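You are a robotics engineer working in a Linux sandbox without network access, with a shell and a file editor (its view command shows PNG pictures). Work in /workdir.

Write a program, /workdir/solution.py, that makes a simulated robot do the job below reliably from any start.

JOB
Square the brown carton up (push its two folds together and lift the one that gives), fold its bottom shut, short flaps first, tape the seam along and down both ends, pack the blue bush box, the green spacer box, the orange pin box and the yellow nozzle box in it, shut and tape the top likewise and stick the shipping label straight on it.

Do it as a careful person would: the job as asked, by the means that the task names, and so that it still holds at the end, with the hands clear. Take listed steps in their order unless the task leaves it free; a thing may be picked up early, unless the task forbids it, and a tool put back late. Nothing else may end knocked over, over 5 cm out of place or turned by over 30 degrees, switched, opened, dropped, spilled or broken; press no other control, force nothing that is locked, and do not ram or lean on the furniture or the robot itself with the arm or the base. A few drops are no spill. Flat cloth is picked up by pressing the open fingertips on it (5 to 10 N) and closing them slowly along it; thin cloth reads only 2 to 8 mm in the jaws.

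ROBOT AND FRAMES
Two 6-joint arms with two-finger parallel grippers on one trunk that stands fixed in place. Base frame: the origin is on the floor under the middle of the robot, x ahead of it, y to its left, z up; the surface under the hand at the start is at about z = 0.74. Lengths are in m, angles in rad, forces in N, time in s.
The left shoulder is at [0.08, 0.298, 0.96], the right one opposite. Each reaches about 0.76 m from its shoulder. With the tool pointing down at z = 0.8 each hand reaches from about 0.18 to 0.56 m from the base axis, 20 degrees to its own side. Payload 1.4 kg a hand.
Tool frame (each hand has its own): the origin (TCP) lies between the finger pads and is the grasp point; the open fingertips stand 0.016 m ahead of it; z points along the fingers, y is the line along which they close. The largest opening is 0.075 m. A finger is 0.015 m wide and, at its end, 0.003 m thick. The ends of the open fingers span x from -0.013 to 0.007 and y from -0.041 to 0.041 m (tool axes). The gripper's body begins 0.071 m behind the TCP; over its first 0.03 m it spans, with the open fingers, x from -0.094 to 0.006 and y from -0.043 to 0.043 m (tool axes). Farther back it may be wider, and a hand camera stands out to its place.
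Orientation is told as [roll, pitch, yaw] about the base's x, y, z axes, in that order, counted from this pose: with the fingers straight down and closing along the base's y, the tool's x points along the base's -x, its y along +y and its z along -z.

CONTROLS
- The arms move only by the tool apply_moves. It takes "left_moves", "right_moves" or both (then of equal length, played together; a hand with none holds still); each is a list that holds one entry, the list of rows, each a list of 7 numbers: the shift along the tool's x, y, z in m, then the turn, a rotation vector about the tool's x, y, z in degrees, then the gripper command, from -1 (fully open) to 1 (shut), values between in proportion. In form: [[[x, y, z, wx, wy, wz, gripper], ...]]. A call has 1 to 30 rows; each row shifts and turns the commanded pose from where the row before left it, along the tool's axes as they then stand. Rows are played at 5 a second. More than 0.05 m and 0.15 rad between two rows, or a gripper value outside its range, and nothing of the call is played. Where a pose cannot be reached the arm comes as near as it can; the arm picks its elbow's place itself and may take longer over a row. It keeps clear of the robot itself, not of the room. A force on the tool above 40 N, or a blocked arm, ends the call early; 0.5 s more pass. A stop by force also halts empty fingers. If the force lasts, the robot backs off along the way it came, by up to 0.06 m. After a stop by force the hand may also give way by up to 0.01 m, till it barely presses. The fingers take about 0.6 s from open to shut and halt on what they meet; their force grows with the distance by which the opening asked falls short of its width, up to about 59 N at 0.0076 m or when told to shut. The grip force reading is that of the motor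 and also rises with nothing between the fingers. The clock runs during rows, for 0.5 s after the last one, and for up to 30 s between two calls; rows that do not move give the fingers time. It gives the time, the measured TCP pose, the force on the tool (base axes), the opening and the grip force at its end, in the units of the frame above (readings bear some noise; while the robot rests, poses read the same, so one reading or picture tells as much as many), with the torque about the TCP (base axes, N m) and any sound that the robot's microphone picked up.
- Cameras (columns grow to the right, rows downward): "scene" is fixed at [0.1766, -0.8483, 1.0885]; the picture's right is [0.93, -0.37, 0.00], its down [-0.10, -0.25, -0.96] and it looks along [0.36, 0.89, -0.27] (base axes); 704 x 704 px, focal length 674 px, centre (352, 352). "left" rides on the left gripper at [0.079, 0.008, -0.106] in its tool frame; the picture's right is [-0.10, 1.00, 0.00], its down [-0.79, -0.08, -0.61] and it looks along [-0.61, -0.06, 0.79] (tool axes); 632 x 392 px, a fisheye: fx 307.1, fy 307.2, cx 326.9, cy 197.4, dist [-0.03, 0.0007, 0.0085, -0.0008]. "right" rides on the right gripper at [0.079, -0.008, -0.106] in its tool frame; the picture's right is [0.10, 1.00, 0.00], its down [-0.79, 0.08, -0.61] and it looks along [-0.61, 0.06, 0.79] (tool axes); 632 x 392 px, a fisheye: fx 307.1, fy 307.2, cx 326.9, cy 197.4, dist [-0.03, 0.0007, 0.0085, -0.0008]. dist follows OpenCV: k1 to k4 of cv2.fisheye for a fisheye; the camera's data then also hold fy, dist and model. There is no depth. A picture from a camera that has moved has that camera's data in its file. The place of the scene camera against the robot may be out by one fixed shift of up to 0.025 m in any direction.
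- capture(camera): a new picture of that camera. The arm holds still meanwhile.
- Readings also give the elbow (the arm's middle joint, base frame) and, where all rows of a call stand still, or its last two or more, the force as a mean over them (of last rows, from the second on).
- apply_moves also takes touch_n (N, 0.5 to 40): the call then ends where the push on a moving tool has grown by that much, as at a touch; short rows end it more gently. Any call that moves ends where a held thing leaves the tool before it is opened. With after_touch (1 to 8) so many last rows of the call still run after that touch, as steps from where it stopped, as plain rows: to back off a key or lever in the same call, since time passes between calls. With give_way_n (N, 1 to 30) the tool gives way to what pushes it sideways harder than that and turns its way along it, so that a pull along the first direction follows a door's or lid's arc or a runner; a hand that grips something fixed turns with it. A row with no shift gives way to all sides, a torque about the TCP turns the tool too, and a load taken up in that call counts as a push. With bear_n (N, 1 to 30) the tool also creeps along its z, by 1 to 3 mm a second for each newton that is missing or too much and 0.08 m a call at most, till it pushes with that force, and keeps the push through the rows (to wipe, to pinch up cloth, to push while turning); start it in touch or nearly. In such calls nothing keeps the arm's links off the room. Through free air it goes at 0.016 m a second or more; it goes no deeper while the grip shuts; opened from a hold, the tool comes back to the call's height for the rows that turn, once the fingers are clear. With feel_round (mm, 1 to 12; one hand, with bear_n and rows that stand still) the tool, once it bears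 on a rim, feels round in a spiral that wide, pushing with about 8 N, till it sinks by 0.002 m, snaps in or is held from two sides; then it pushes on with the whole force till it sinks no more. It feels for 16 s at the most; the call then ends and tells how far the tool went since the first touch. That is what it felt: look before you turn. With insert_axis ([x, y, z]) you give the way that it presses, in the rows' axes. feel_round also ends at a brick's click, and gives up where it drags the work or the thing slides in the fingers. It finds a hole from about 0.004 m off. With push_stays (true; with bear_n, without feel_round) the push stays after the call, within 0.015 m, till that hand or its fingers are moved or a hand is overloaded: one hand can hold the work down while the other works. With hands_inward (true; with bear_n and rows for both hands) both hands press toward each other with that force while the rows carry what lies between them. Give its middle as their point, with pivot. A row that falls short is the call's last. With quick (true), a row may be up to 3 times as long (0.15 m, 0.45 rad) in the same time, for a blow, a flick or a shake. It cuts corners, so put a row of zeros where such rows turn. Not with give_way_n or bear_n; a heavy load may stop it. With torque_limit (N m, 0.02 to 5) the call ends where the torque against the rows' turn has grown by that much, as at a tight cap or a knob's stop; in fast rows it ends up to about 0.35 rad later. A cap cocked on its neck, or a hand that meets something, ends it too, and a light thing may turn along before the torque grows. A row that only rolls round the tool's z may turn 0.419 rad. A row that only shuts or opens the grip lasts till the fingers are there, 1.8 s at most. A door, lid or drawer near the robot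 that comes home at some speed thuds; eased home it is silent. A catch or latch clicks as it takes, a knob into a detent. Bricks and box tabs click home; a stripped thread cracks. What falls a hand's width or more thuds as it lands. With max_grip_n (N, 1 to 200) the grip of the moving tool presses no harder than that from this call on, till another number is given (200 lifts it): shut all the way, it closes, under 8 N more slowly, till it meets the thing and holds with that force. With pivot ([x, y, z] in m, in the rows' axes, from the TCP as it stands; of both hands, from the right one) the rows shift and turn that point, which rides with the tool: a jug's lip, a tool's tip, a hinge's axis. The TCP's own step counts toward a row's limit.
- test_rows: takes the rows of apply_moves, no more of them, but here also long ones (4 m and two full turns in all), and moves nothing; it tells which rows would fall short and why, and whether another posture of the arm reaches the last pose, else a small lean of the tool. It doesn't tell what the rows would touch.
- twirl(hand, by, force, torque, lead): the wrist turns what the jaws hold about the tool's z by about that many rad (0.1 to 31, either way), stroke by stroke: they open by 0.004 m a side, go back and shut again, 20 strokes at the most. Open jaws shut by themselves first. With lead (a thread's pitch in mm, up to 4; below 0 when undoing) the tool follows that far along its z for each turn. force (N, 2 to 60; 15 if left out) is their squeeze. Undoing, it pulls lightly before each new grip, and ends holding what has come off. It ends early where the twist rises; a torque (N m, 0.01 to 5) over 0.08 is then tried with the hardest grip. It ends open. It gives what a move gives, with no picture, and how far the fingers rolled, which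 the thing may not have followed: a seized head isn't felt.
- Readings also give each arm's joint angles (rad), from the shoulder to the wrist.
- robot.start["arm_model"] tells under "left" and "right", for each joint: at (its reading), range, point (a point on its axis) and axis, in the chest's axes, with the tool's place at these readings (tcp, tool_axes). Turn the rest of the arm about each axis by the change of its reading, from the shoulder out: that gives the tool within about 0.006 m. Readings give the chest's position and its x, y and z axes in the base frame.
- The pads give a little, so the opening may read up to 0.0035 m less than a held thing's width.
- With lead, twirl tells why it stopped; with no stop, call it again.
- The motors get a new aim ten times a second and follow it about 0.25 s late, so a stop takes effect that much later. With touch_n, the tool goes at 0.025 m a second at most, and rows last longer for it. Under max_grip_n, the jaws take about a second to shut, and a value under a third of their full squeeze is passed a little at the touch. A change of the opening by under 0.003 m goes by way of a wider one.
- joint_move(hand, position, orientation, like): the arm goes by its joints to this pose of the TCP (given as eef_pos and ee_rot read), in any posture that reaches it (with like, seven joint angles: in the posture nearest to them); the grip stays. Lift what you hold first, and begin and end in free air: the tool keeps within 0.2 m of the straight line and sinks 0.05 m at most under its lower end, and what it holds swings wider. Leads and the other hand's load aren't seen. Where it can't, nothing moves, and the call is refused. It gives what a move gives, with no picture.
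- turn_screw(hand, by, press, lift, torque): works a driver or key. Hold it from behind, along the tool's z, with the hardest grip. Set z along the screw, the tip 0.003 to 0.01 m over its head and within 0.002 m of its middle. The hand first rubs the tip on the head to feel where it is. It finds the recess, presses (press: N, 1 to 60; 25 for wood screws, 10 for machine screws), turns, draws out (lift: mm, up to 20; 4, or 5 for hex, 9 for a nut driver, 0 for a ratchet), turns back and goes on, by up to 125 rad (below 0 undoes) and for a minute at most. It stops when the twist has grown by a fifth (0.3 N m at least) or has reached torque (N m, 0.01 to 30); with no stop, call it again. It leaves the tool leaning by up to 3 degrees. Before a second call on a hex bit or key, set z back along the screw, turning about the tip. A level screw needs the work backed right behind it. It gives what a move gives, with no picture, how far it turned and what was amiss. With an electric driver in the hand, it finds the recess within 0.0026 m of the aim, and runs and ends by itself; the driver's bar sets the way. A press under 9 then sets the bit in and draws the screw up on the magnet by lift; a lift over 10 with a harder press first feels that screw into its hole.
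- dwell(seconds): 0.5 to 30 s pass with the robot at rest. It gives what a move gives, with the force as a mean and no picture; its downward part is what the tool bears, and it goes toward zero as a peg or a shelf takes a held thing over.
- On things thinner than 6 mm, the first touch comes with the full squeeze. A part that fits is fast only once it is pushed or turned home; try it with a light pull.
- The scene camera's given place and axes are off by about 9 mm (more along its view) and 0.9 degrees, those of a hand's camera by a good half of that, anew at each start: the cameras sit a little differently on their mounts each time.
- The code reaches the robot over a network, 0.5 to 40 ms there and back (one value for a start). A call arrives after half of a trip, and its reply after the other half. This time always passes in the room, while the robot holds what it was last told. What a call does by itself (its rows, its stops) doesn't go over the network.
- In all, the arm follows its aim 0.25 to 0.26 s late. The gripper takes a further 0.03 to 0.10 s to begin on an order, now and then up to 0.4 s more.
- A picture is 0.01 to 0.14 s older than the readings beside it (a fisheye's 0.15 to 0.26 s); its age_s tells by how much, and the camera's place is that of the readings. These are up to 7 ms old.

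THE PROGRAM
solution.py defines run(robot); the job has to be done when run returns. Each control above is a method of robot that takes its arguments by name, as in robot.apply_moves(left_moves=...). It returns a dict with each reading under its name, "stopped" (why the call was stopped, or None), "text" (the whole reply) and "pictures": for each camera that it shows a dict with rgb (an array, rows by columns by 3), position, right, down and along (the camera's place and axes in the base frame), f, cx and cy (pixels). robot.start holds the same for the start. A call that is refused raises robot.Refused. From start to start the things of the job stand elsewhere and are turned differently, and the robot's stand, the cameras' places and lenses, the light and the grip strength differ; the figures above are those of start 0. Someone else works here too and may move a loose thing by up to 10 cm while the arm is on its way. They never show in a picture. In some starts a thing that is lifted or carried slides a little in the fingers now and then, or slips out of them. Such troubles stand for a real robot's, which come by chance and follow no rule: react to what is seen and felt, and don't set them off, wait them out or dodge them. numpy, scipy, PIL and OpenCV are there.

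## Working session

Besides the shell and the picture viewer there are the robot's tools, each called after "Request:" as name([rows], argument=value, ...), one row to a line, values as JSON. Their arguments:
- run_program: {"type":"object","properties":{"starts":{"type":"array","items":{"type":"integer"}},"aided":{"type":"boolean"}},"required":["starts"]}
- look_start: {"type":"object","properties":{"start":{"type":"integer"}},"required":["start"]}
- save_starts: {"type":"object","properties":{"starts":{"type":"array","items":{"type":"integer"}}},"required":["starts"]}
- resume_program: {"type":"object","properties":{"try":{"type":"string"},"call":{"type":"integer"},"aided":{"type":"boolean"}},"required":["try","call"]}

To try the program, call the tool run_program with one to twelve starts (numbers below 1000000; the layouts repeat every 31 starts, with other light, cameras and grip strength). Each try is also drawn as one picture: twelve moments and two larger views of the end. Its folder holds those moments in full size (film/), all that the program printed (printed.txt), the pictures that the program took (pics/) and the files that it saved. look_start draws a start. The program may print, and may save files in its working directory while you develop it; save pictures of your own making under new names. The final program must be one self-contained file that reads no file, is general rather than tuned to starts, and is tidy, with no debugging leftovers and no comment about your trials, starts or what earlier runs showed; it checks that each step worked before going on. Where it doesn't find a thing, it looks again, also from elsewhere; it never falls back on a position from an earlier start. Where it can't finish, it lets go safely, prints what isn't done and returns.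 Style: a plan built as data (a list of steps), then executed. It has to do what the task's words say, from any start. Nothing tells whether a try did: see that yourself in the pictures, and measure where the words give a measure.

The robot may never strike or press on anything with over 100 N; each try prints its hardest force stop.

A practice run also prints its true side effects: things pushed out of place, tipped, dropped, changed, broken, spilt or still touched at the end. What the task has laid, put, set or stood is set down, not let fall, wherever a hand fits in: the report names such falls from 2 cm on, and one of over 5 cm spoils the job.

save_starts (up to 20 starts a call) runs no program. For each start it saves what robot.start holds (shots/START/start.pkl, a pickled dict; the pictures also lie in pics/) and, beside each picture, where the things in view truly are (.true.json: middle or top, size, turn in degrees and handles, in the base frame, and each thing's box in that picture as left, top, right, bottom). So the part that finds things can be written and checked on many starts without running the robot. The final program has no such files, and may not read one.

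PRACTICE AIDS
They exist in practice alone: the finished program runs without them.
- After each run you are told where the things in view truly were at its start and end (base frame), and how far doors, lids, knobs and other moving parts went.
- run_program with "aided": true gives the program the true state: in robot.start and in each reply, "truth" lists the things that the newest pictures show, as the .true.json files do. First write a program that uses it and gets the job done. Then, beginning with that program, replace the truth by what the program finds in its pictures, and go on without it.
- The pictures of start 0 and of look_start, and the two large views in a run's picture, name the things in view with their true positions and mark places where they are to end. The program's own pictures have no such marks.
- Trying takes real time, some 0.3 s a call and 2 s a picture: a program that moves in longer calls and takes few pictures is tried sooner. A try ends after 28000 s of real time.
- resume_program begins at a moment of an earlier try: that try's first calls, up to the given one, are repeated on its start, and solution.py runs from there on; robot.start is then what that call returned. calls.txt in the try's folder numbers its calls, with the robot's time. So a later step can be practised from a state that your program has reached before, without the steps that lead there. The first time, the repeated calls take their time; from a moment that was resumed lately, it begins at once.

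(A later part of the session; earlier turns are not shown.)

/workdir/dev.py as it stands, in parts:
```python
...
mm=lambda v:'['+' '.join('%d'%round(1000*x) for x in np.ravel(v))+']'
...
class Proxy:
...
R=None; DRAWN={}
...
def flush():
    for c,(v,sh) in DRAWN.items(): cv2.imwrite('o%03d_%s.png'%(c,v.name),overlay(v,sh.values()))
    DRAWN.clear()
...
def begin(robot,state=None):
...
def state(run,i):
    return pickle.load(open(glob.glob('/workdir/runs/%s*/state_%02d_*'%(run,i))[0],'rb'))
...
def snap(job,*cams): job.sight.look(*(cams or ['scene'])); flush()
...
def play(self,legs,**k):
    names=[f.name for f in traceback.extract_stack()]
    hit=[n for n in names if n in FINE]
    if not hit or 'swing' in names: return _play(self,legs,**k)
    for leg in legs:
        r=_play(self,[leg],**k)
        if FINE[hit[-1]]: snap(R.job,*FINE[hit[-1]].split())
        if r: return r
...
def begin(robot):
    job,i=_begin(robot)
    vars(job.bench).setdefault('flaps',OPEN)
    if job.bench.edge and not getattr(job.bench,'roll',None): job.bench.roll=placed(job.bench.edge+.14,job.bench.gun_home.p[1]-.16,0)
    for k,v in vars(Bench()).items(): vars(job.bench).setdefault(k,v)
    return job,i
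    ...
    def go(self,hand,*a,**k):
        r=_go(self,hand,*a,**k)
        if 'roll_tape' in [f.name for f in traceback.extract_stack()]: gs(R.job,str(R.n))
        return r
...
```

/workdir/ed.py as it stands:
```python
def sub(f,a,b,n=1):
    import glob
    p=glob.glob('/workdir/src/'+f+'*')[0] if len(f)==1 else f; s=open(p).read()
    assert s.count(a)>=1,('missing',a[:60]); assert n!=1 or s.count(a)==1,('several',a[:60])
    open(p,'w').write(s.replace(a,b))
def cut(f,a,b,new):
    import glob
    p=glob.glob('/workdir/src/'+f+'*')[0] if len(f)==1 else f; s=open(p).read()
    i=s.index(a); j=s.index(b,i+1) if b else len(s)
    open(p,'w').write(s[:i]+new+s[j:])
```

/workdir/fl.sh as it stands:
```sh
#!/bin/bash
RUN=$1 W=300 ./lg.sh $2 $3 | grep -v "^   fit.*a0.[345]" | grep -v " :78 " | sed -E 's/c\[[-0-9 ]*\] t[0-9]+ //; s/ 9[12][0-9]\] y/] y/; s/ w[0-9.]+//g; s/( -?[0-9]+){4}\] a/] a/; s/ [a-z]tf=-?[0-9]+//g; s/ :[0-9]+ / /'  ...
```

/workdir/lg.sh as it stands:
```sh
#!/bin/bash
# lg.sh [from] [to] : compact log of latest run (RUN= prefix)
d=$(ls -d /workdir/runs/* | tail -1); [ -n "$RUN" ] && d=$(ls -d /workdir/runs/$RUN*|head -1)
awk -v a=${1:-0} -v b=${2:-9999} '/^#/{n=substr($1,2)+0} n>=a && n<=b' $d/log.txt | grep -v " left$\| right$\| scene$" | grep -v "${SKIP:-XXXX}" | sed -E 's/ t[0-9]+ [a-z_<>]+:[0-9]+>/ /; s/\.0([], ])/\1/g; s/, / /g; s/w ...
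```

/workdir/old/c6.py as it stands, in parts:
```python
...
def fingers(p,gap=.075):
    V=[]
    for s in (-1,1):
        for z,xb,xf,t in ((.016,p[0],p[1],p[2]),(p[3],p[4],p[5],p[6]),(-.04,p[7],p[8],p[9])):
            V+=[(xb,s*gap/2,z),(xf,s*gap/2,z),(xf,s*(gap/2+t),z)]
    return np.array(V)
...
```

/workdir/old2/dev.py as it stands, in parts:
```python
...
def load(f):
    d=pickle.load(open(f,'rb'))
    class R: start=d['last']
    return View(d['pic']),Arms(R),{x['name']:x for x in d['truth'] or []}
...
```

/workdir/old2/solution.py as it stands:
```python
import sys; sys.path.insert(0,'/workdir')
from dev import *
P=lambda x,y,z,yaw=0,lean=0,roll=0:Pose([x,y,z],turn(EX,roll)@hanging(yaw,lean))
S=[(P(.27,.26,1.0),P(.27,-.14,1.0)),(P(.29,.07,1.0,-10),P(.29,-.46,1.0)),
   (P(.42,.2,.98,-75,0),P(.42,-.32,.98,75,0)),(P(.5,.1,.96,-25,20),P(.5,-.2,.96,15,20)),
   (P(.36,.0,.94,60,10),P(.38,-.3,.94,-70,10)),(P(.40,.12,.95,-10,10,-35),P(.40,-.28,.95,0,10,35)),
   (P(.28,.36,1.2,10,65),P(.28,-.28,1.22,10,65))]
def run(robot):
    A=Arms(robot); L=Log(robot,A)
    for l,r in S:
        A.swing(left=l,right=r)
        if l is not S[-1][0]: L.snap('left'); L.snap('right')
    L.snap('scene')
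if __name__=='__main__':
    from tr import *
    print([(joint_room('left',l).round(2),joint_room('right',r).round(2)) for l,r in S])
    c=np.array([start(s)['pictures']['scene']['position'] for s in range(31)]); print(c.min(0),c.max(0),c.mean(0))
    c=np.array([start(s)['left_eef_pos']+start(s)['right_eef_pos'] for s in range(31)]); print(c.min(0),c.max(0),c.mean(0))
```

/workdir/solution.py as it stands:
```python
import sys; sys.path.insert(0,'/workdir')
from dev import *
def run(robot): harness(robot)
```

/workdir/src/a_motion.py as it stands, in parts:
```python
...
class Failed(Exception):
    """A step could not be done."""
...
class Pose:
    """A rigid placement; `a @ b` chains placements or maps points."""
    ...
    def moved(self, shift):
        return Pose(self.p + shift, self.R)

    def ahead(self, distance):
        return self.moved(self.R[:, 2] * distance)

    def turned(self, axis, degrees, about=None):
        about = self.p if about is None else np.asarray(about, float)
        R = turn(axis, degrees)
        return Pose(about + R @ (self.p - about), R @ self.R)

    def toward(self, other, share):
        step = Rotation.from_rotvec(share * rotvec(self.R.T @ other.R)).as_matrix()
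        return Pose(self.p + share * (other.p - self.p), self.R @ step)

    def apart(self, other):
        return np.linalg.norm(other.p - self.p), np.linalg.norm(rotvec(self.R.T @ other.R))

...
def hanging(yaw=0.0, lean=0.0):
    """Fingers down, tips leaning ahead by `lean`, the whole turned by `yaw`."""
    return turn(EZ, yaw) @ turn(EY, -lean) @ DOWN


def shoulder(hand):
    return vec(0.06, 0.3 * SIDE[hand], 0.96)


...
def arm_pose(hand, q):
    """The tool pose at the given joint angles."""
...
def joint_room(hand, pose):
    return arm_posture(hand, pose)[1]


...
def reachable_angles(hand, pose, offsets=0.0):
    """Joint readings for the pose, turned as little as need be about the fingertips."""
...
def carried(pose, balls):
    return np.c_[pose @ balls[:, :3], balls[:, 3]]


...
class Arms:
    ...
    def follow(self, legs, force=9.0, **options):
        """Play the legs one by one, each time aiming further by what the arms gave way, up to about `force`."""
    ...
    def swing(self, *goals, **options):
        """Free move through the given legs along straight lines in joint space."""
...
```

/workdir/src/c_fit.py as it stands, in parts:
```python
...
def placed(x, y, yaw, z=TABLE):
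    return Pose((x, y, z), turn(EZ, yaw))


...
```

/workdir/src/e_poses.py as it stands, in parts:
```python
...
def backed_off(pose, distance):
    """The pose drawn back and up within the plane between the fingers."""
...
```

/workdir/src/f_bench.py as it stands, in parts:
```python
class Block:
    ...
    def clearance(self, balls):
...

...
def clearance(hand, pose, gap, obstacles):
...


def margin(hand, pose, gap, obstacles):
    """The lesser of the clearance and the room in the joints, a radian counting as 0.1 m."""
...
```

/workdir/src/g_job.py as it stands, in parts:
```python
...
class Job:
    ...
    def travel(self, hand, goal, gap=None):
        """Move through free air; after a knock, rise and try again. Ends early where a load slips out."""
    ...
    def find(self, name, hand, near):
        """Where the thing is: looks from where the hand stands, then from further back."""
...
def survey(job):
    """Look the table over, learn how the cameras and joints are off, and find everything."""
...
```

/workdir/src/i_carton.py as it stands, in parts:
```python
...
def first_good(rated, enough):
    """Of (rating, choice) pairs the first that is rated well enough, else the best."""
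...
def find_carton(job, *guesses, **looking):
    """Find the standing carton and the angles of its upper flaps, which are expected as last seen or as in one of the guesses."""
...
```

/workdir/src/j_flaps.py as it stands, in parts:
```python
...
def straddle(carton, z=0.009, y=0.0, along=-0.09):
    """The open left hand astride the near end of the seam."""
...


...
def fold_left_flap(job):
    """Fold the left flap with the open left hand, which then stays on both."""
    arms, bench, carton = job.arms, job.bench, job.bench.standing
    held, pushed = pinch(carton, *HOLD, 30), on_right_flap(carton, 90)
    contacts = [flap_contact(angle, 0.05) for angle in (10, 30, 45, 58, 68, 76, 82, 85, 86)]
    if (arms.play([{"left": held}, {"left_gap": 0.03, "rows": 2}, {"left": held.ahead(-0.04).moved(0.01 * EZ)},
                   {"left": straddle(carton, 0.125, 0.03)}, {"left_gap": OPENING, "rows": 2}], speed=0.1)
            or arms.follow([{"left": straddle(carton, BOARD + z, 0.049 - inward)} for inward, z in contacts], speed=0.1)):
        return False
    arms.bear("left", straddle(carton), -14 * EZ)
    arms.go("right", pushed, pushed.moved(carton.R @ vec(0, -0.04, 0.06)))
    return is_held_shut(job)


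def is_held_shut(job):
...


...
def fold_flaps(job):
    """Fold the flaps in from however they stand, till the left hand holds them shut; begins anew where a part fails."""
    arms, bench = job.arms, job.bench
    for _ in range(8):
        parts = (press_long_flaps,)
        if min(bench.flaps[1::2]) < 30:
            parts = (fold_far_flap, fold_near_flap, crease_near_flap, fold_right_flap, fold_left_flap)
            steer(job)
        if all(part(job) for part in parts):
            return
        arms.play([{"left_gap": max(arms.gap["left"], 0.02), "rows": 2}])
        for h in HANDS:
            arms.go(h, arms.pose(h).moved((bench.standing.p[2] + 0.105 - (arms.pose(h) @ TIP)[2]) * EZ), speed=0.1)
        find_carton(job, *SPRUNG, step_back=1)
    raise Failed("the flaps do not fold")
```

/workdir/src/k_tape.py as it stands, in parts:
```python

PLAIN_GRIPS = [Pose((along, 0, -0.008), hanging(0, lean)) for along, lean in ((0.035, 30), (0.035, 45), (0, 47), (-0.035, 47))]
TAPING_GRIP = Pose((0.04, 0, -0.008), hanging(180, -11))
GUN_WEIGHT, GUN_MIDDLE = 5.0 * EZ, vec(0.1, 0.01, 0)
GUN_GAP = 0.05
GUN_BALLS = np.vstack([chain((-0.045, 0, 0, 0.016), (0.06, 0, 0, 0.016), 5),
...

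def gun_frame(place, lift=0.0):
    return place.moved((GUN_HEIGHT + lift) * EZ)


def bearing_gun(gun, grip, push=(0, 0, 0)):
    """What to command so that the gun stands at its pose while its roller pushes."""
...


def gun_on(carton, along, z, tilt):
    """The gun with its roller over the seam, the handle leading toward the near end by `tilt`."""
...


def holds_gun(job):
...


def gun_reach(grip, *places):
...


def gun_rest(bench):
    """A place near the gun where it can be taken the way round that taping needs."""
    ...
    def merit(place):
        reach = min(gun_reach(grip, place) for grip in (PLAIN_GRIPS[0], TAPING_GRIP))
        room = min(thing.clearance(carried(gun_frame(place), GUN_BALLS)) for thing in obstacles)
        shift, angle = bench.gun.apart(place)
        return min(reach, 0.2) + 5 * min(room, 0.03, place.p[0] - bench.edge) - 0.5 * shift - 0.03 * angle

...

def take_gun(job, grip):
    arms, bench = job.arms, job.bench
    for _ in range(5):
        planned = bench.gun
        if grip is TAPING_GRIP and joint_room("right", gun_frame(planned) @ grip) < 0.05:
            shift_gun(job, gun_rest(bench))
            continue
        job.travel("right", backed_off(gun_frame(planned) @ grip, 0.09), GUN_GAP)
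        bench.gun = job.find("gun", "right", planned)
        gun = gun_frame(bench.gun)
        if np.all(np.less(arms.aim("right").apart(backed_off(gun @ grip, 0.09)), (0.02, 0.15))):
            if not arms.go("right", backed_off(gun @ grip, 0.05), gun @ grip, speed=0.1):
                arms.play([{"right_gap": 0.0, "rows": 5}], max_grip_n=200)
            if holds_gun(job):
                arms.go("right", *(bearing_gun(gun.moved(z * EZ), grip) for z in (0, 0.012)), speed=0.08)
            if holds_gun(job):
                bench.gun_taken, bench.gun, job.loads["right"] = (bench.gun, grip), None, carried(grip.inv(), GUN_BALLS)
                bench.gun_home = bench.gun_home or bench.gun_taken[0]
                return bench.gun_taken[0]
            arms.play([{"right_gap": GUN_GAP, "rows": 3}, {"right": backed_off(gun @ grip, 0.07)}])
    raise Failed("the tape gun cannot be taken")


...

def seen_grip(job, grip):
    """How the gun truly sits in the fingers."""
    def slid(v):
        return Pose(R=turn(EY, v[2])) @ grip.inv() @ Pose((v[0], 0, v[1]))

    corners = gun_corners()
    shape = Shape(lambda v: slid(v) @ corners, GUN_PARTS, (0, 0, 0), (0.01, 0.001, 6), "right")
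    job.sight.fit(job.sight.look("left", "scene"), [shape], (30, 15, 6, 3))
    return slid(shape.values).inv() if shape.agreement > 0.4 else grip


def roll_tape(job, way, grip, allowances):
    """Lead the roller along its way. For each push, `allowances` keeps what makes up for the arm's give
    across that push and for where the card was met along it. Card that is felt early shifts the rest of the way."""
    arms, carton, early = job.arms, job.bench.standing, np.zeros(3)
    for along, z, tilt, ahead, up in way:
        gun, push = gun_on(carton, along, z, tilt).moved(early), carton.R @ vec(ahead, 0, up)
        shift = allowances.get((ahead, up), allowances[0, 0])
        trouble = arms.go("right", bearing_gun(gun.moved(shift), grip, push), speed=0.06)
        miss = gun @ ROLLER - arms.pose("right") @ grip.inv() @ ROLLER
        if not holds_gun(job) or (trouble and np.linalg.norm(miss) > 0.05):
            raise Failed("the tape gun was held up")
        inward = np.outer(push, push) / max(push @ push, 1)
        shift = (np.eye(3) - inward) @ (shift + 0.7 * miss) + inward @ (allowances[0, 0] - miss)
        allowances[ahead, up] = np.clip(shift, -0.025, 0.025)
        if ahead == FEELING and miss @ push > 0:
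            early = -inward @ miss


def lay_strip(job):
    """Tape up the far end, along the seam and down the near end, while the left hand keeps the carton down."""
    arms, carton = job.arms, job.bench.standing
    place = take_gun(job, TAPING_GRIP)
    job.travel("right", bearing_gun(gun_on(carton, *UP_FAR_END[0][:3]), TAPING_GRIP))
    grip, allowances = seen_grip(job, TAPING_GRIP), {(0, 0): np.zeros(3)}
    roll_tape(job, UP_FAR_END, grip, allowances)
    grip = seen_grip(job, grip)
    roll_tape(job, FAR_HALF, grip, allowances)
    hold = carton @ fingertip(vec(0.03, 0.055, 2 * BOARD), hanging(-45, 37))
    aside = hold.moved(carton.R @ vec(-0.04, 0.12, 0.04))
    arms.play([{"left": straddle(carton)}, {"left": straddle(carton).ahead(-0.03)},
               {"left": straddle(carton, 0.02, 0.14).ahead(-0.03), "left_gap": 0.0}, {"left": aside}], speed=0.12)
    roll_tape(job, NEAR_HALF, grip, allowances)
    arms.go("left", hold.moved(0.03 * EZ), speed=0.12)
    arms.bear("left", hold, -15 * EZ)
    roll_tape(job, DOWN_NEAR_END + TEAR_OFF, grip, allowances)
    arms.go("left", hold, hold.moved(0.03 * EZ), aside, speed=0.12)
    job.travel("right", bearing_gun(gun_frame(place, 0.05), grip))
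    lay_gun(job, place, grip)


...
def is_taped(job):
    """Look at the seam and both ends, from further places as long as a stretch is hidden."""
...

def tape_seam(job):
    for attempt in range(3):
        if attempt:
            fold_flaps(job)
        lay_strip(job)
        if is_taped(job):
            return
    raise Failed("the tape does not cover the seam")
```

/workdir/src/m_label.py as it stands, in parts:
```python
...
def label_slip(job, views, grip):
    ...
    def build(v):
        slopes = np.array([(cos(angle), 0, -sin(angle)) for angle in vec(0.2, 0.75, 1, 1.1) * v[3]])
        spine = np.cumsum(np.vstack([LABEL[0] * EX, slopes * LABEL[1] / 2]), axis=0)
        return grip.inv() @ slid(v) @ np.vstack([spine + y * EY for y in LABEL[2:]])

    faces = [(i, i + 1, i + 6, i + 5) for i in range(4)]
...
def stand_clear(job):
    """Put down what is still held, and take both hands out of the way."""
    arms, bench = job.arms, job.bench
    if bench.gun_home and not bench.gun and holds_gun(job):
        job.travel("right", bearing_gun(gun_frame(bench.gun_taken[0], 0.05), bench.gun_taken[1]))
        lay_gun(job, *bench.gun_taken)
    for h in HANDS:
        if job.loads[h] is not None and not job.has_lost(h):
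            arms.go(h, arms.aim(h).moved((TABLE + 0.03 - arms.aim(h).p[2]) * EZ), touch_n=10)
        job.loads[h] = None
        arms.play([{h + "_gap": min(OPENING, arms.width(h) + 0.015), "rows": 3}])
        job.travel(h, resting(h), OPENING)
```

View /workdir/m.png

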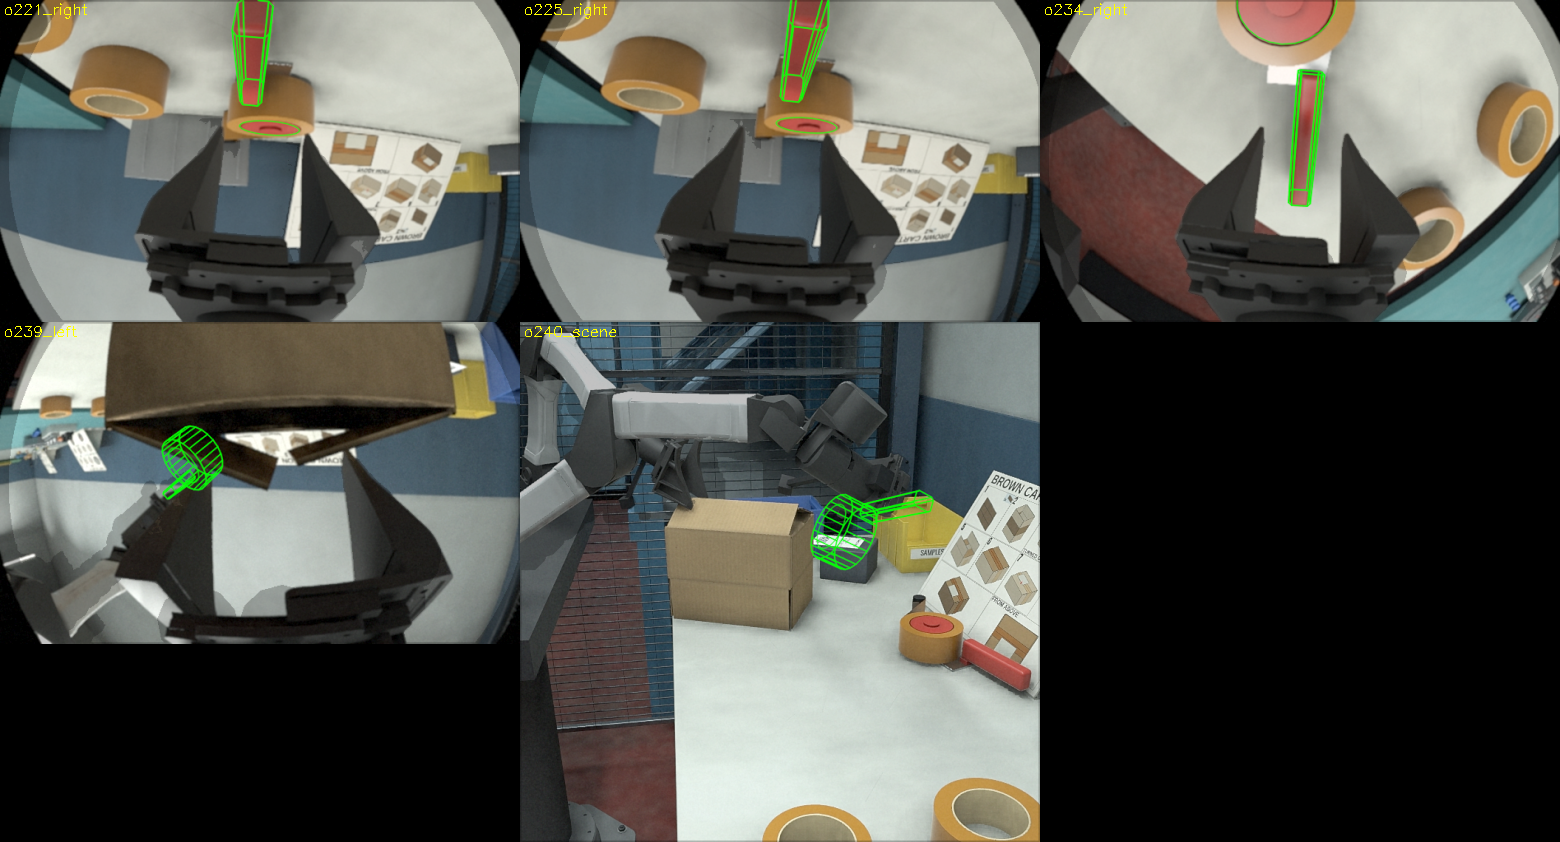

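```bash
cd /workdir && grep -H "left the tool" runs/*/log.txt | sed -E 's/runs\///; s/\/log.txt//; s/ \|.*(heard|stopped)/ \1/' | cut -c1-130; echo; ls -d runs/* | sed 's/.*start//' | sort -n | uniq -c | awk '{printf "%s:%s ",$2,$1}'
```

```text
045_start1:#47 t84 square_up:129>pop_open:112 stopped in row 5 (right hand): the held thing left the tool; the commanded pose is n
047_start1:#83 t111 run:13 stopped in row 1 (left hand): the held thing left the tool; the commanded pose is now the measured one
080_start46:#39 t76 shift_a_box:92>set_box:74 stopped in row 3 (left hand): the held thing left the tool; the commanded pose is no
083_start36:#365 t629 pack:38>travel:78 stopped in row 16 (left hand): the held thing left the tool; the commanded pose is now the
083_start45:#377 t633 pack:38>travel:78 stopped in row 9 (left hand): the held thing left the tool; the commanded pose is now the 
083_start46:#151 t271 is_blocked:114><genexpr>:114 stopped in row 2 (left hand): the held thing left the tool; the commanded pose 
083_start46:#452 t782 pack:37>take_box:57 stopped in row 3 (left hand): the held thing left the tool; the commanded pose is now th
083_start57:#201 t340 is_blocked:114><genexpr>:114 stopped in row 2 (left hand): the held thing left the tool; the commanded pose 
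092_start21:#340 t564 pack:38>travel:78 stopped in row 13 (left hand): the held thing left the tool; the commanded pose is now the
092_start21:#355 t596 pack:38>travel:78 stopped in row 8 (left hand): the held thing left the tool; the commanded pose is now the 
092_start55:#34 t59 set_box:77>travel:78 stopped in row 9 (left hand): the held thing left the tool; the commanded pose is now the
096_start17:#28 t58 set_box:77>travel:78 stopped in row 26 (left hand): the held thing left the tool; the commanded pose is now th
096_start19:#39 t76 set_box:77>travel:78 stopped in row 1 (left hand): the held thing left the tool; the commanded pose is now the
096_start55:#238 t384 lay_strip:147>travel:78 stopped in row 21 (right hand): the held thing left the tool; the commanded pose is 

0:41 1:27 2:2 3:4 4:4 6:1 7:1 8:1 9:1 10:1 11:1 12:1 13:8 16:1 17:10 19:2 21:4 22:4 24:1 26:2 29:1 35:2 36:3 37:3 45:1 46:5 48:1 52:1 53:2 55:5 57:8 79:1 
```

```bash
cd /workdir && grep -n -i -A12 "^def gun_\|^HANDLE\|^HUB\|^GUN_\|^ROLL" src/d_things.py | awk '!s[$0]++' | head -90; grep -n -A32 "^def search" src/c_fit.py
```

```text
13:ROLLS = (-0.055, 0.25, -0.15, 0.06, 0.0, 0.05)
14:HANDLE = (-0.059, 0.069, -0.009, 0.009, -0.018, 0.013)
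15:HUB, ROLLER = vec(0.13, 0.025, 0.0), vec(0.235, -0.033, 0.0)
16:GUN_HEIGHT = 0.029
17-WORKTOP = (0.15, 0.88, -0.85, 0.6)
18-LOOSE = (0.05, 0.05, 30.0)
19-
20-
21-def grown(area, margin):
22-    return tuple(vec(*area[:4]) + margin * vec(-1, 1, -1, 1))
23-
24-
25-def quads(first, count):
26-    return [tuple(range(4 * i, 4 * i + 4)) for i in range(first, first + count)]
27-
28-
--
77:def gun_corners():
78-    section = [(side * y, side * z) for side in (1, -1) for y, z in ((0.008, -0.015), (0.011, -0.011), (0.011, 0.011), (0.008, 0.015))]
79-    rings = [HUB + turn(EZ, a) @ vec(radius, 0, z) for radius, z in ((0.038, 0.024), (0.055, 0.024), (0.055, -0.024))
80-             for a in range(0, 360, 15)]
81-    return np.array([(x, *point) for x in HANDLE[:2] for point in section] + rings)
82-
83-
84:GUN_PARTS = [("red", prism(0, 8) + [tuple(range(16, 40))]), ("tape", prism(40, 24))]
85-
86-
87:def gun_shape(values):
88-    corners = gun_corners()
89-    return Shape(lambda v: placed(*v, TABLE + GUN_HEIGHT) @ corners, GUN_PARTS[:1], values, LOOSE)
90-
91-
92:def gun_layers():
93-    hub = (HUB[0], HUB[0], HUB[1], HUB[1])
94-    return [("red", 0.045, 1, HANDLE[:4]), ("red", 0.055, 1, grown(hub, 0.028)),
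95-            ("tape", 0.05, 0.5, grown(hub, 0.05), grown(hub, 0.036))]
96-
97-
98-def feeder_shape(values):
99-    """The feeder about the middle of its label, whose free end points along -x."""
100-    corners = np.vstack([block(*FEEDER), rectangle(*LABEL, FEEDER[5])])
101-    return Shape(lambda v: placed(*v) @ corners, [("dark", BLOCK_FACES), ("white", quads(2, 1))], values, LOOSE)
102-
103-
104-def feeder_layers():
215:def search(views, layers, region, yaws):
216-    """The x, y and yaw at which a pattern fits best, and its score from -1 to 1.
217-
218-    Each layer gives a colour, a height, a weight and a rectangle, less a second one if there is one."""
219-    half = int(1.42 * max(np.abs(layer[3]).max() for layer in layers) / CELL) + 1
220-    patch = level_grid((-half * CELL, (half + 0.5) * CELL) * 2, 0)
221-    maps = [evidence(views, colour, level_grid(region, TABLE + z)) for colour, z, *_ in layers]
222-    best = (-1.0, None)
223-    for yaw in yaws:
224-        x, y, _ = (patch @ turn(EZ, yaw)).transpose(2, 0, 1)
225-        score = 0
226-        for seen, (_, _, weight, *areas) in zip(maps, layers):
227-            kernel = np.logical_xor.reduce([(x > x0) & (x < x1) & (y > y0) & (y < y1) for x0, x1, y0, y1 in areas])
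228-            score = score + weight * cv2.filter2D(seen, -1, kernel / kernel.sum(), borderType=cv2.BORDER_CONSTANT)
229-        row, column = np.unravel_index(np.argmax(score), score.shape)
230-        best = max(best, (score.max() / sum(abs(layer[2]) for layer in layers),
231-                          (region[0] + column * CELL, region[2] + row * CELL, yaw)))
232-    return best[::-1]
```

```bash
cd /workdir && ./fl.sh 096_start7 102 305 | sed -E 's/\|([lr]) \[([-0-9 ]*)\]/\1\2/g' > o1.txt; grep -E "^#" runs/096_start7/log.txt | awk '{n=substr($1,2)+0; if(n>=102&&n<=305){split($3,a,">"); k=a[2]; sub(/:.*/,"",k); f=a[1]; sub(/:.*/,"",f); if(f k!=p && f!="locate_carton" && f!="is_blocked" && k!="is_blocked"){printf "%s %s>%s; ", $1,f,k}; if(f!="locate_carton")p=f k}}'; echo; grep -n fit o1.txt | cut -c1-80
```

```text
#102 run>; #103 travel_both>travel; #108 <genexpr>; #165 <genexpr>; #169 <genexpr>; #191 go_and_see>travel; #195 run>fold_flaps; #198 go_and_see>travel; #203 steer>travel; #204 take_flap>travel; #208 steer>take_flap; #209 fold_flaps>steer; #213 travel_both>travel; #218 <genexpr>; #275 <genexpr>; #279 <genexpr>; #301 go_and_see>travel; #305 run>; 
3:   fit card [420 -131] [-32 10 0 -0 1 1] a0.93 n465
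19:   fit card [432 -134] [-30 2 0 -0 95 1] a0.90 n359
41:   fit card [427 -135] [-31 2 90 1 90 5] a0.83 n335
49:   fit card [427 -134] [-30 2 95 -2 90 -1] a0.79 n281
81:   fit card [403 -173] [-34 -1 74 26 75 35] a0.82 n452
85:   fit card [400 -163] [-31 -1 75 26 75 34] a0.81 n422
88:   fit card [412 -121] [-31 0 74 25 82 15] a0.90 n477
104:   fit card [416 -125] [-32 2 75 26 95 21] a0.79 n384
126:   fit card [407 -146] [-31 1 90 -5 90 20] a0.65 n331
134:   fit card [403 -149] [-30 -0 95 -0 90 16] a0.60 n238
166:   fit card [412 -156] [-21 2 90 85 90 83] a0.84 n522
```

```bash
cd /workdir && sed -n '49,81p' o1.txt | cut -c1-130; ls runs/096_start7/o19* runs/096_start7/o20[0-3]*
```

```text
   fit card [427 -134] [-30 2 95 -2 90 -1] a0.79 n281
#160 l396 -6 985 F[1 -1 0] in[427 -132] y-29 lbf=99 rbf=105 rw=88
#161 <genexpr>:149 l388 -18 984 F[2 -1 0] in[426 -133] y-29 bbf=9 lbf=99 rbf=105 rw=88
#162 <genexpr>:149 l382 -28 982 F[-1 3 0] in[425 -134] y-29 bbf=18 lbf=99 rbf=107 rw=88
#163 <genexpr>:149 l377 -38 980 F[0 2 1] in[425 -135] y-29 bbf=26 lbf=99 rbf=108 rw=88
#164 <genexpr>:149 l377 -37 979 F[1 -1 0] in[425 -135] y-29 bbf=27 lbf=99 rbf=107 rw=88
#165 r343 -232 996 F[0 0 1] in[424 -141] y-30 bbf=26 lbf=99 rbf=88 rw=88
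#166 <genexpr>:149 l371 -48 975 F[0 1 3] in[424 -140] y-30 bbf=36 lbf=99 rbf=88 rw=89
#167 <genexpr>:149 l367 -55 965 F[-2 2 2] in[425 -139] y-30 bbf=47 lbf=99 rbf=88 rw=89
#168 <genexpr>:149 l363 -61 958 F[-1 2 2] in[425 -139] y-29 bbf=55 lbf=99 rbf=88 rw=89
#169 l364 -60 956 F[-1 4 0] r357 -210 1000 F[-1 -1 0] in[427 -136] y-28 bbf=56 fbf=3 lbf=99 rbf=88 rw=89
#170 l364 -58 956 F[0 1 1] r362 -200 1000 F[-2 -4 0] in[430 -131] y-27 bbf=57 fbf=8 lbf=99 rbf=88 rw=89
#171 l366 -53 955 F[3 1 0] r369 -190 1000 F[-2 -5 0] in[433 -124] y-26 bbf=58 fbf=13 lbf=99 rbf=88 rw=89
#172 l369 -47 961 F[2 2 -2] r373 -181 998 F[-3 -6 2] in[434 -121] y-26 bbf=51 fbf=20 lbf=99 rbf=88 rw=89
#173 l373 -40 970 F[4 2 0] r381 -165 990 F[-2 -6 2] in[435 -121] y-26 bbf=41 fbf=39 lbf=99 rbf=88 rw=89
#174 l374 -39 973 F[2 8 0] r385 -157 976 F[-4 -5 5] in[434 -124] y-26 bbf=36 fbf=58 lbf=99 rbf=88 rw=89
#175 l375 -40 973 F[2 6 0] r387 -152 961 F[-4 -6 5] in[434 -126] y-27 bbf=36 fbf=76 lbf=99 rbf=89 rw=88
#176 l368 -55 975 F[0 3 0] r389 -150 949 F[-2 -2 4] in[419 -152] y-32 bbf=33 lbf=99 rw=90
#177 r386 -153 944 F[2 -1 9] in[413 -160] y-33 bbf=32 lbf=99 rw=89
#178 l362 -50 1046 F[-1 2 -1] in[413 -159] y-33 bbf=23 lbf=99 rw=89
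#179 l365 -35 975 F[-2 2 -1] in[413 -159] y-33 bbf=23 lbf=99 rw=89
#180 l360 -50 969 F[-1 3 -1] in[413 -159] y-33 bbf=23 lbf=99 rw=89
#181 l354 -60 963 F[2 -4 1] in[413 -159] y-33 bbf=23 lbf=99 rw=89
#182 l352 -65 957 F[-1 3 2] in[413 -159] y-33 bbf=30 lbf=99 rw=89
#183 l352 -69 951 F[-2 5 4] in[413 -159] y-33 bbf=38 lbf=99 rw=89
#184 l352 -71 947 F[-3 5 10] in[413 -159] y-33 bbf=47 lbf=99 rw=89
#185 l349 -75 942 F[-2 7 14] in[412 -160] y-33 bbf=60 lbf=99 rw=89
#186 l350 -78 939 F[-1 5 13] in[411 -162] y-33 bbf=67 lbf=99 rw=89
#187 l350 -78 938 F[0 4 14] in[411 -162] y-33 bbf=68 lbf=99 rw=89
#188 l357 -72 938 F[1 2 13] in[411 -162] y-33 bbf=52 lbf=99 rw=89
#189 l352 -62 934 F[6 -2 12] in[411 -162] y-33 bbf=49 lbf=99 rw=89
#190 r367 -188 1006 F[2 2 -1] in[406 -173] y-35 bbf=34 fbf=42 lbf=105 rbf=89 rw=92
   fit card [403 -173] [-34 -1 74 26 75 35] a0.82 n452
runs/096_start7/o192_left.png
runs/096_start7/o193_right.png
runs/096_start7/o194_scene.png
runs/096_start7/o200_left.png
runs/096_start7/o201_right.png
runs/096_start7/o202_scene.png
```

```bash
cd /workdir && cat > t.py <<'EOF'
from dev import *
job,i,n,T=state('096_start55',6); B=job.bench; A=job.arms
print([ (k,x['centre'],x['yaw'],x.get('handles')) for k,x in T.items() if 'gun' in k], B.gun.p,B.gun.yaw)
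place=gun_rest(B); print('rest',place.p,place.yaw)
for g in PLAIN_GRIPS: print(g.p, gun_reach(g,B.gun,place), gun_reach(g,B.gun))
print(np.degrees(A.offsets['right']))
for c in (221,225,234):
    d=pickle.load(open('runs/096_start55/v%d.pkl'%c,'rb')); print([ (x['centre'],x['yaw'],x.get('handles')) for k,x in d['T'].items() if 'gun' in k], np.degrees(d['last']['right_ee_rot']), d['last']['right_joint angles'])
G=placed(.587,-.672,5)
for g in PLAIN_GRIPS:
    P=gun_frame(G)@g; q=reachable_angles('right',P,A.offsets['right']); Q=arm_pose('right',q); print(P.p,Q.p,q, np.degrees(P.apart(arm_pose('right',q+A.offsets['right']))[1]))
EOF
python3 t.py
```

```text
[] [ 0.584 -0.658  0.74 ] 6.015949155268345
rest [ 0.464 -0.618  0.74 ] 36.015949155268345
[ 0.035  0.    -0.008] -1.052181898551759 -1.052181898551759
[ 0.035  0.    -0.008] -0.2933419468634042 -0.2933419468634042
[ 0.     0.    -0.008] 0.15896060554258318 0.15896060554258318
[-0.035  0.    -0.008] 0.35545462546577 0.48579958307649274
[-0.498  2.33  -2.525  5.14  -0.394 -3.38 ]
[([0.69, -0.627, 0.769], 6.0, [[0.599, -0.654, 0.769]])] [ -2.521 -50.019   6.188] [-0.742, 1.045, 0.0, 0.895, 0.503, 0.993, -0.613]
[([0.69, -0.627, 0.769], 6.0, [[0.599, -0.654, 0.769]])] [ -3.495 -50.42    6.36 ] [-0.754, 1.145, 0.0, 0.688, 0.6, 0.993, -0.618]
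[([0.549, -0.543, 0.769], 37.0, [[0.485, -0.613, 0.769]])] [   5.844   11.918 -145.818] [-0.74, 0.993, 0.0, 0.862, 1.136, 1.395, 1.827]
[ 0.622 -0.669  0.761] [ 0.633 -0.668  0.78 ] [-0.612  1.402  0.545  0.369  1.273 -0.513] 17.95000010053105
[ 0.622 -0.669  0.761] [ 0.635 -0.67   0.782] [-0.656  1.419  0.545  0.314  1.102 -0.474] 7.659908636883542
[ 0.587 -0.672  0.761] [ 0.601 -0.676  0.78 ] [-0.708  1.393  0.545  0.467  1.025 -0.553] 0.5132774322762201
[ 0.552 -0.675  0.761] [ 0.565 -0.678  0.78 ] [-0.754  1.214  0.902  0.323  0.996 -0.601] 1.642252602490114e-14
```

```bash
cd /workdir && cat ed.py && cat > e.py <<'EOF'
from ed import *
sub('k','''PLAIN_GRIPS = [Pose((along, 0, -0.008), hanging(0, lean)) for along, lean in ((0.035, 30), (0.035, 45), (0, 47), (-0.035, 47))]
TAPING_GRIP = Pose((0.04, 0, -0.008), hanging(180, -11))
''','''GUN_GRIPS = [Pose((along, 0, -0.008), hanging(yaw, lean)) for along, yaw, lean in (
    (0.035, 0, 30), (0.035, 0, 45), (0.035, 0, 10), (0, 0, 47), (-0.035, 0, 47), (0, 180, 12), (-0.035, 180, 28), (0.04, 180, -11))]
TAPING_GRIP = GUN_GRIPS[-1]
# Skew and roll with which the handle can be met; the closing fingers turn it into line.
GUN_TWISTS = sorted(product((0, -20, 20, -38, 38), (0, -15, 15, -28, 28)), key=lambda twist: np.hypot(twist[0], 1.5 * twist[1]))
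''')
sub('k','GUN_GAP = 0.05','GUN_GAP = 0.07')
sub('k','''def gun_frame(''','''class Slipped(Exception):
    """The tape gun has left the fingers."""


def gun_frame(''')
sub('k','(PLAIN_GRIPS[0], TAPING_GRIP)','(GUN_GRIPS[0], TAPING_GRIP)')
cut('k','def take_gun(','def seen_grip(','''def take_gun(job, take, grip):
    """Grip and lift the gun; False where it has been moved meanwhile or does not stay in the fingers."""
    arms, bench = job.arms, job.bench
    job.travel("right", backed_off(gun_frame(bench.gun) @ take, 0.09), GUN_GAP)
    bench.gun = job.find("gun", "right", bench.gun)
    pose = gun_frame(bench.gun) @ take
    if not np.all(np.less(arms.aim("right").apart(backed_off(pose, 0.09)), (0.02, 0.15))):
        return False
    bench.gun_home = bench.gun_home or bench.gun
    if not arms.go("right", backed_off(pose, 0.05), pose, speed=0.1):
        arms.play([{"right_gap": 0.0, "rows": 5}], max_grip_n=200)
    if holds_gun(job):
        arms.go("right", *(bearing_gun(pose.moved(z * EZ) @ grip.inv(), grip) for z in (0, 0.012)), speed=0.08)
    if not holds_gun(job):
        arms.play([{"right_gap": GUN_GAP, "rows": 3}, {"right": backed_off(pose, 0.07)}])
        return False
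    bench.gun_taken, bench.gun, job.loads["right"] = (bench.gun, grip), None, carried(grip.inv(), GUN_BALLS)
    return True


def lay_gun(job, place, grip):
    """Carry the gun to its place, lower it and let go; one that has slipped out is looked for below the hand."""
    arms, bench, pose = job.arms, job.bench, gun_frame(place) @ grip
    moves = (partial(job.travel, "right", bearing_gun(gun_frame(place, 0.04), grip)),
             partial(arms.go, "right", bearing_gun(gun_frame(place, 0.015), grip), speed=0.1),
             partial(arms.go, "right", bearing_gun(gun_frame(place), grip), pose, touch_n=12))
    for move in moves:
        if holds_gun(job):
            move()
    job.loads["right"] = None
    if holds_gun(job):
        arms.play([{"right_gap": GUN_GAP, "rows": 4}, {"right": backed_off(pose, 0.09)}], speed=0.1)
        bench.gun = place
    else:
        arms.play([{"right_gap": OPENING, "rows": 4}])
        bench.gun = job.find("gun", "right", placed(*arms.pose("right").p[:2], place.yaw))


def gun_stage(bench, goal):
    """How to take the gun, how it then sits, and the place on the way to the goal up to which that grip reaches."""
    obstacles = bench.obstacles("gun", "handle", "table")
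    stops = {share: bench.gun.toward(goal, share[1]).moved((share[0] - share[1]) * (goal.p - bench.gun.p))
             for share in product((1, 0.7, 0.4), (1, 0.75, 0.5, 0.25, 0))}
    stops = {share: stop for share, stop in stops.items()
             if share == (1, 1) or min(thing.clearance(carried(gun_frame(stop), GUN_BALLS)) for thing in obstacles) > 0.01}

    def lack(place, grip):
        poses = [backed_off(gun_frame(place) @ grip, distance) for distance in (0, 0.07)]
        return max(0.012 - min(margin("right", pose, GUN_GAP, obstacles) for pose in poses), 0)

    def stages():
        for number, grip in enumerate(GUN_GRIPS):
            gain, stop = first_good(((sum(share) - 200 * lack(stop, grip), stop) for share, stop in stops.items()), 2)
            takes = ((grip.turned(EX, roll).turned(EZ, skew), np.hypot(skew, 1.5 * roll)) for skew, roll in GUN_TWISTS)
            ease, take = first_good(((-twist / 100 - 200 * lack(bench.gun, take), take) for take, twist in takes), 0)
            yield gain + ease - 0.01 * number, (take, grip, stop)

    return first_good(stages(), 1.9)[1]


def move_gun(job, goal):
    """Bring the lying gun to a place, in stages where no one grip reaches all the way."""
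    bench = job.bench
    for attempt in range(8):
        if np.all(np.less(bench.gun.apart(goal), vec(0.016, 0.15) * (1 + attempt / 7))):
            return
        take, grip, stop = gun_stage(bench, goal)
        if take_gun(job, take, grip):
            lay_gun(job, stop, grip)
            bench.gun = job.find("gun", "right", bench.gun)
    raise Failed("the tape gun cannot be brought to its place")


def ready_gun(job):
    """Take the gun the way round that taping needs; returns where it lay."""
    bench = job.bench
    for _ in range(5):
        if joint_room("right", gun_frame(bench.gun) @ TAPING_GRIP) < 0.05:
            move_gun(job, gun_rest(bench))
        if take_gun(job, TAPING_GRIP, TAPING_GRIP):
            return bench.gun_taken[0]
    raise Failed("the tape gun cannot be taken")


def return_gun(job):
    move_gun(job, job.bench.gun_home)


''')
sub('k','''        trouble = arms.go("right", bearing_gun(gun.moved(shift), grip, push), speed=0.06)
''','''        if not holds_gun(job):
            raise Slipped
        trouble = arms.go("right", bearing_gun(gun.moved(shift), grip, push), speed=0.06)
''')
sub('k','if not holds_gun(job) or (trouble and np.linalg.norm(miss) > 0.05):','if trouble and np.linalg.norm(miss) > 0.05 and holds_gun(job):')
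sub('k','''    """Tape up the far end, along the seam and down the near end, while the left hand keeps the carton down."""
    arms, carton = job.arms, job.bench.standing
    place = take_gun(job, TAPING_GRIP)
''','''    """Tape up the far end, along the seam and down the near end, while the left hand keeps the carton down.

    Returns how the gun sits in the fingers."""
    arms, carton = job.arms, job.bench.standing
''')
sub('k','''    job.travel("right", bearing_gun(gun_frame(place, 0.05), grip))
    lay_gun(job, place, grip)
''','''    return grip
''')
cut('k','def tape_seam(',None,'''def tape_seam(job):
    """Lay a strip, and a further one where the gun slips out or the strip does not cover the seam."""
    for _ in range(5):
        astride, place, grip = job.arms.aim("left"), ready_gun(job), TAPING_GRIP
        with suppress(Slipped):
            grip = lay_strip(job)
        lay_gun(job, place, grip)
        move_gun(job, place)
        if astride.apart(job.arms.aim("left"))[0] < 0.001 and is_held_shut(job):
            continue
        if is_taped(job):
            return
        fold_flaps(job)
    raise Failed("the tape does not cover the seam")
''')
sub('m','''        job.travel("right", bearing_gun(gun_frame(bench.gun_taken[0], 0.05), bench.gun_taken[1]))
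''','')
sub('j','''        if all(part(job) for part in parts):
            return
''','''        with suppress(Failed):
            if all(part(job) for part in parts):
                return
''')
sub('j','''    if (arms.play([{"left": held}, {"left_gap": 0.03, "rows": 2}, {"left": held.ahead(-0.04).moved(0.01 * EZ)},
                   {"left": straddle(carton, 0.125, 0.03)}, {"left_gap": OPENING, "rows": 2}], speed=0.1)
            or arms.follow([{"left": straddle(carton, BOARD + z, 0.049 - inward)} for inward, z in contacts], speed=0.1)):
        return False
''','''    if arms.play([{"left": held}, {"left_gap": 0.03, "rows": 2}, {"left": held.ahead(-0.04).moved(0.01 * EZ)},
                  {"left": straddle(carton, 0.125, 0.03)}, {"left_gap": OPENING, "rows": 2}], speed=0.1):
        return False
    find_carton(job, (90, 90, 90, 25), free=())
    carton = bench.standing
    if arms.follow([{"left": straddle(carton, BOARD + z, 0.049 - inward)} for inward, z in contacts], speed=0.1):
        return False
''')
EOF
python3 e.py; cat > t.py <<'EOF'
from dev import *
import time
for r in ('096_start55','096_start7'):
    job,i,n,T=state(r,6); B=job.bench; A=job.arms
    rest=gun_rest(B); print(B.gun.p,B.gun.yaw,'rest',rest.p,rest.yaw)
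    rng=np.random.default_rng(0)
    for k in range(7):
        if k: B.gun=placed(rng.uniform(.45,.65),rng.uniform(-.55,-.4),rng.uniform(-180,180))
        o='%s %d r%.2f:'%(mm(B.gun.p[:2]),B.gun.yaw,np.linalg.norm((B.gun.p-shoulder('right'))[:2])); t=time.time()
        for s in range(4):
            take,grip,stop=gun_stage(B,rest); ob=B.obstacles('gun','handle','table')
            o+=' |g%d tw%d m%d,%d %s %d'%([g is grip for g in GUN_GRIPS].index(True),np.degrees(take.apart(grip)[1]),1000*margin('right',gun_frame(B.gun)@take,.07,ob),1000*margin('right',gun_frame(stop)@grip,.07,ob),mm(stop.p[:2]),stop.yaw); B.gun=stop
            if max(stop.apart(rest))<.01: break
        print(o,'%.1fs'%(time.time()-t))
EOF
python3 t.py
```

```text
def sub(f,a,b,n=1):
    import glob
    p=glob.glob('/workdir/src/'+f+'*')[0] if len(f)==1 else f; s=open(p).read()
    assert s.count(a)>=1,('missing',a[:60]); assert n!=1 or s.count(a)==1,('several',a[:60])
    open(p,'w').write(s.replace(a,b))
def cut(f,a,b,new):
    import glob
    p=glob.glob('/workdir/src/'+f+'*')[0] if len(f)==1 else f; s=open(p).read()
    i=s.index(a); j=s.index(b,i+1) if b else len(s)
    open(p,'w').write(s[:i]+new+s[j:])
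[ 0.584 -0.658  0.74 ] 6.015949155268345 rest [ 0.464 -0.618  0.74 ] 36.015949155268345
[584 -658] 6 r0.63: |g3 tw0 m15,49 [464 -618] 36 0.2s
[577 -510] -165 r0.56: |g6 tw20 m27,49 [464 -618] 75 |g0 tw20 m37,47 [464 -618] 36 0.7s
[453 -428] 148 r0.41: |g7 tw0 m49,27 [464 -618] 36 0.3s
[571 -441] 15 r0.53: |g0 tw0 m49,47 [464 -618] 36 0.0s
[637 -428] -179 r0.59: |g6 tw34 m42,49 [464 -618] 72 |g0 tw20 m43,47 [464 -618] 36 0.7s
[621 -545] 82 r0.61: |g0 tw40 m28,47 [464 -618] 36 0.4s
[485 -421] 14 r0.44: |g0 tw0 m49,47 [464 -618] 36 0.0s
[ 0.427 -0.668  0.74 ] 14.907829647156715 rest [ 0.427 -0.668  0.74 ] 24.907829647156714
[427 -668] 14 r0.52: |g0 tw0 m27,28 [427 -668] 24 0.0s
[577 -510] -165 r0.56: |g6 tw20 m27,12 [427 -668] 67 |g0 tw20 m12,28 [427 -668] 24 0.7s
[453 -428] 148 r0.41: |g7 tw0 m49,10 [427 -668] 24 0.3s
[571 -441] 15 r0.53: |g0 tw0 m49,28 [427 -668] 24 0.0s
[637 -428] -179 r0.59: |g6 tw34 m23,11 [427 -668] 63 |g0 tw20 m14,28 [427 -668] 24 0.8s
[621 -545] 82 r0.61: |g0 tw40 m28,28 [427 -668] 24 0.4s
[485 -421] 14 r0.44: |g0 tw0 m49,28 [427 -668] 24 0.0s
```

```bash
cd /workdir && cat > solution.py <<'EOF'
import sys; sys.path.insert(0,'/workdir')
from dev import *
import dev
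def run(robot):
    job,i=begin(robot); A,B=job.arms,job.bench; survey(job); R=dev.R
    B.standing=B.work.moved(0.19*EZ); rng=np.random.default_rng(int(B.gun.p[0]*1e5))
    def tg():
        x=[x for k,x in R.T.items() if 'gun' in k][0]; return '%s y%d t%d'%(mm(x.get('handles',[x['centre']])[0]),x['yaw'],x['tilt'])
    try:
        for share in rng.permutation([.3,.55,.85]):
            place=ready_gun(job)
            goal=bearing_gun(gun_on(B.standing,*UP_FAR_END[0][:3]),TAPING_GRIP)
            q0=reachable_angles('right',A.aim('right').moved(.06*EZ)); q1=reachable_angles('right',goal)
            A.swing({'right':arm_pose('right',q0)},{'right':arm_pose('right',q0+share*(q1-q0))},{'right':arm_pose('right',q0+(share+.1)*(q1-q0)),'right_gap':.075})
            A.play([{'right_gap':.075,'rows':5}]); snap(job); o='%.2f %s'%(share,tg())
            print(o,end=' '); lay_gun(job,place,TAPING_GRIP); print('found',mm(B.gun.p[:2]),round(B.gun.yaw),'#%d'%R.n,end=' ')
            move_gun(job,place); print('->',tg(),'#%d'%R.n)
        return_gun(job)
    except Failed as e: print('FAILED',R.n,e,tg())
    flush()
EOF
```

```text
(no output)
```

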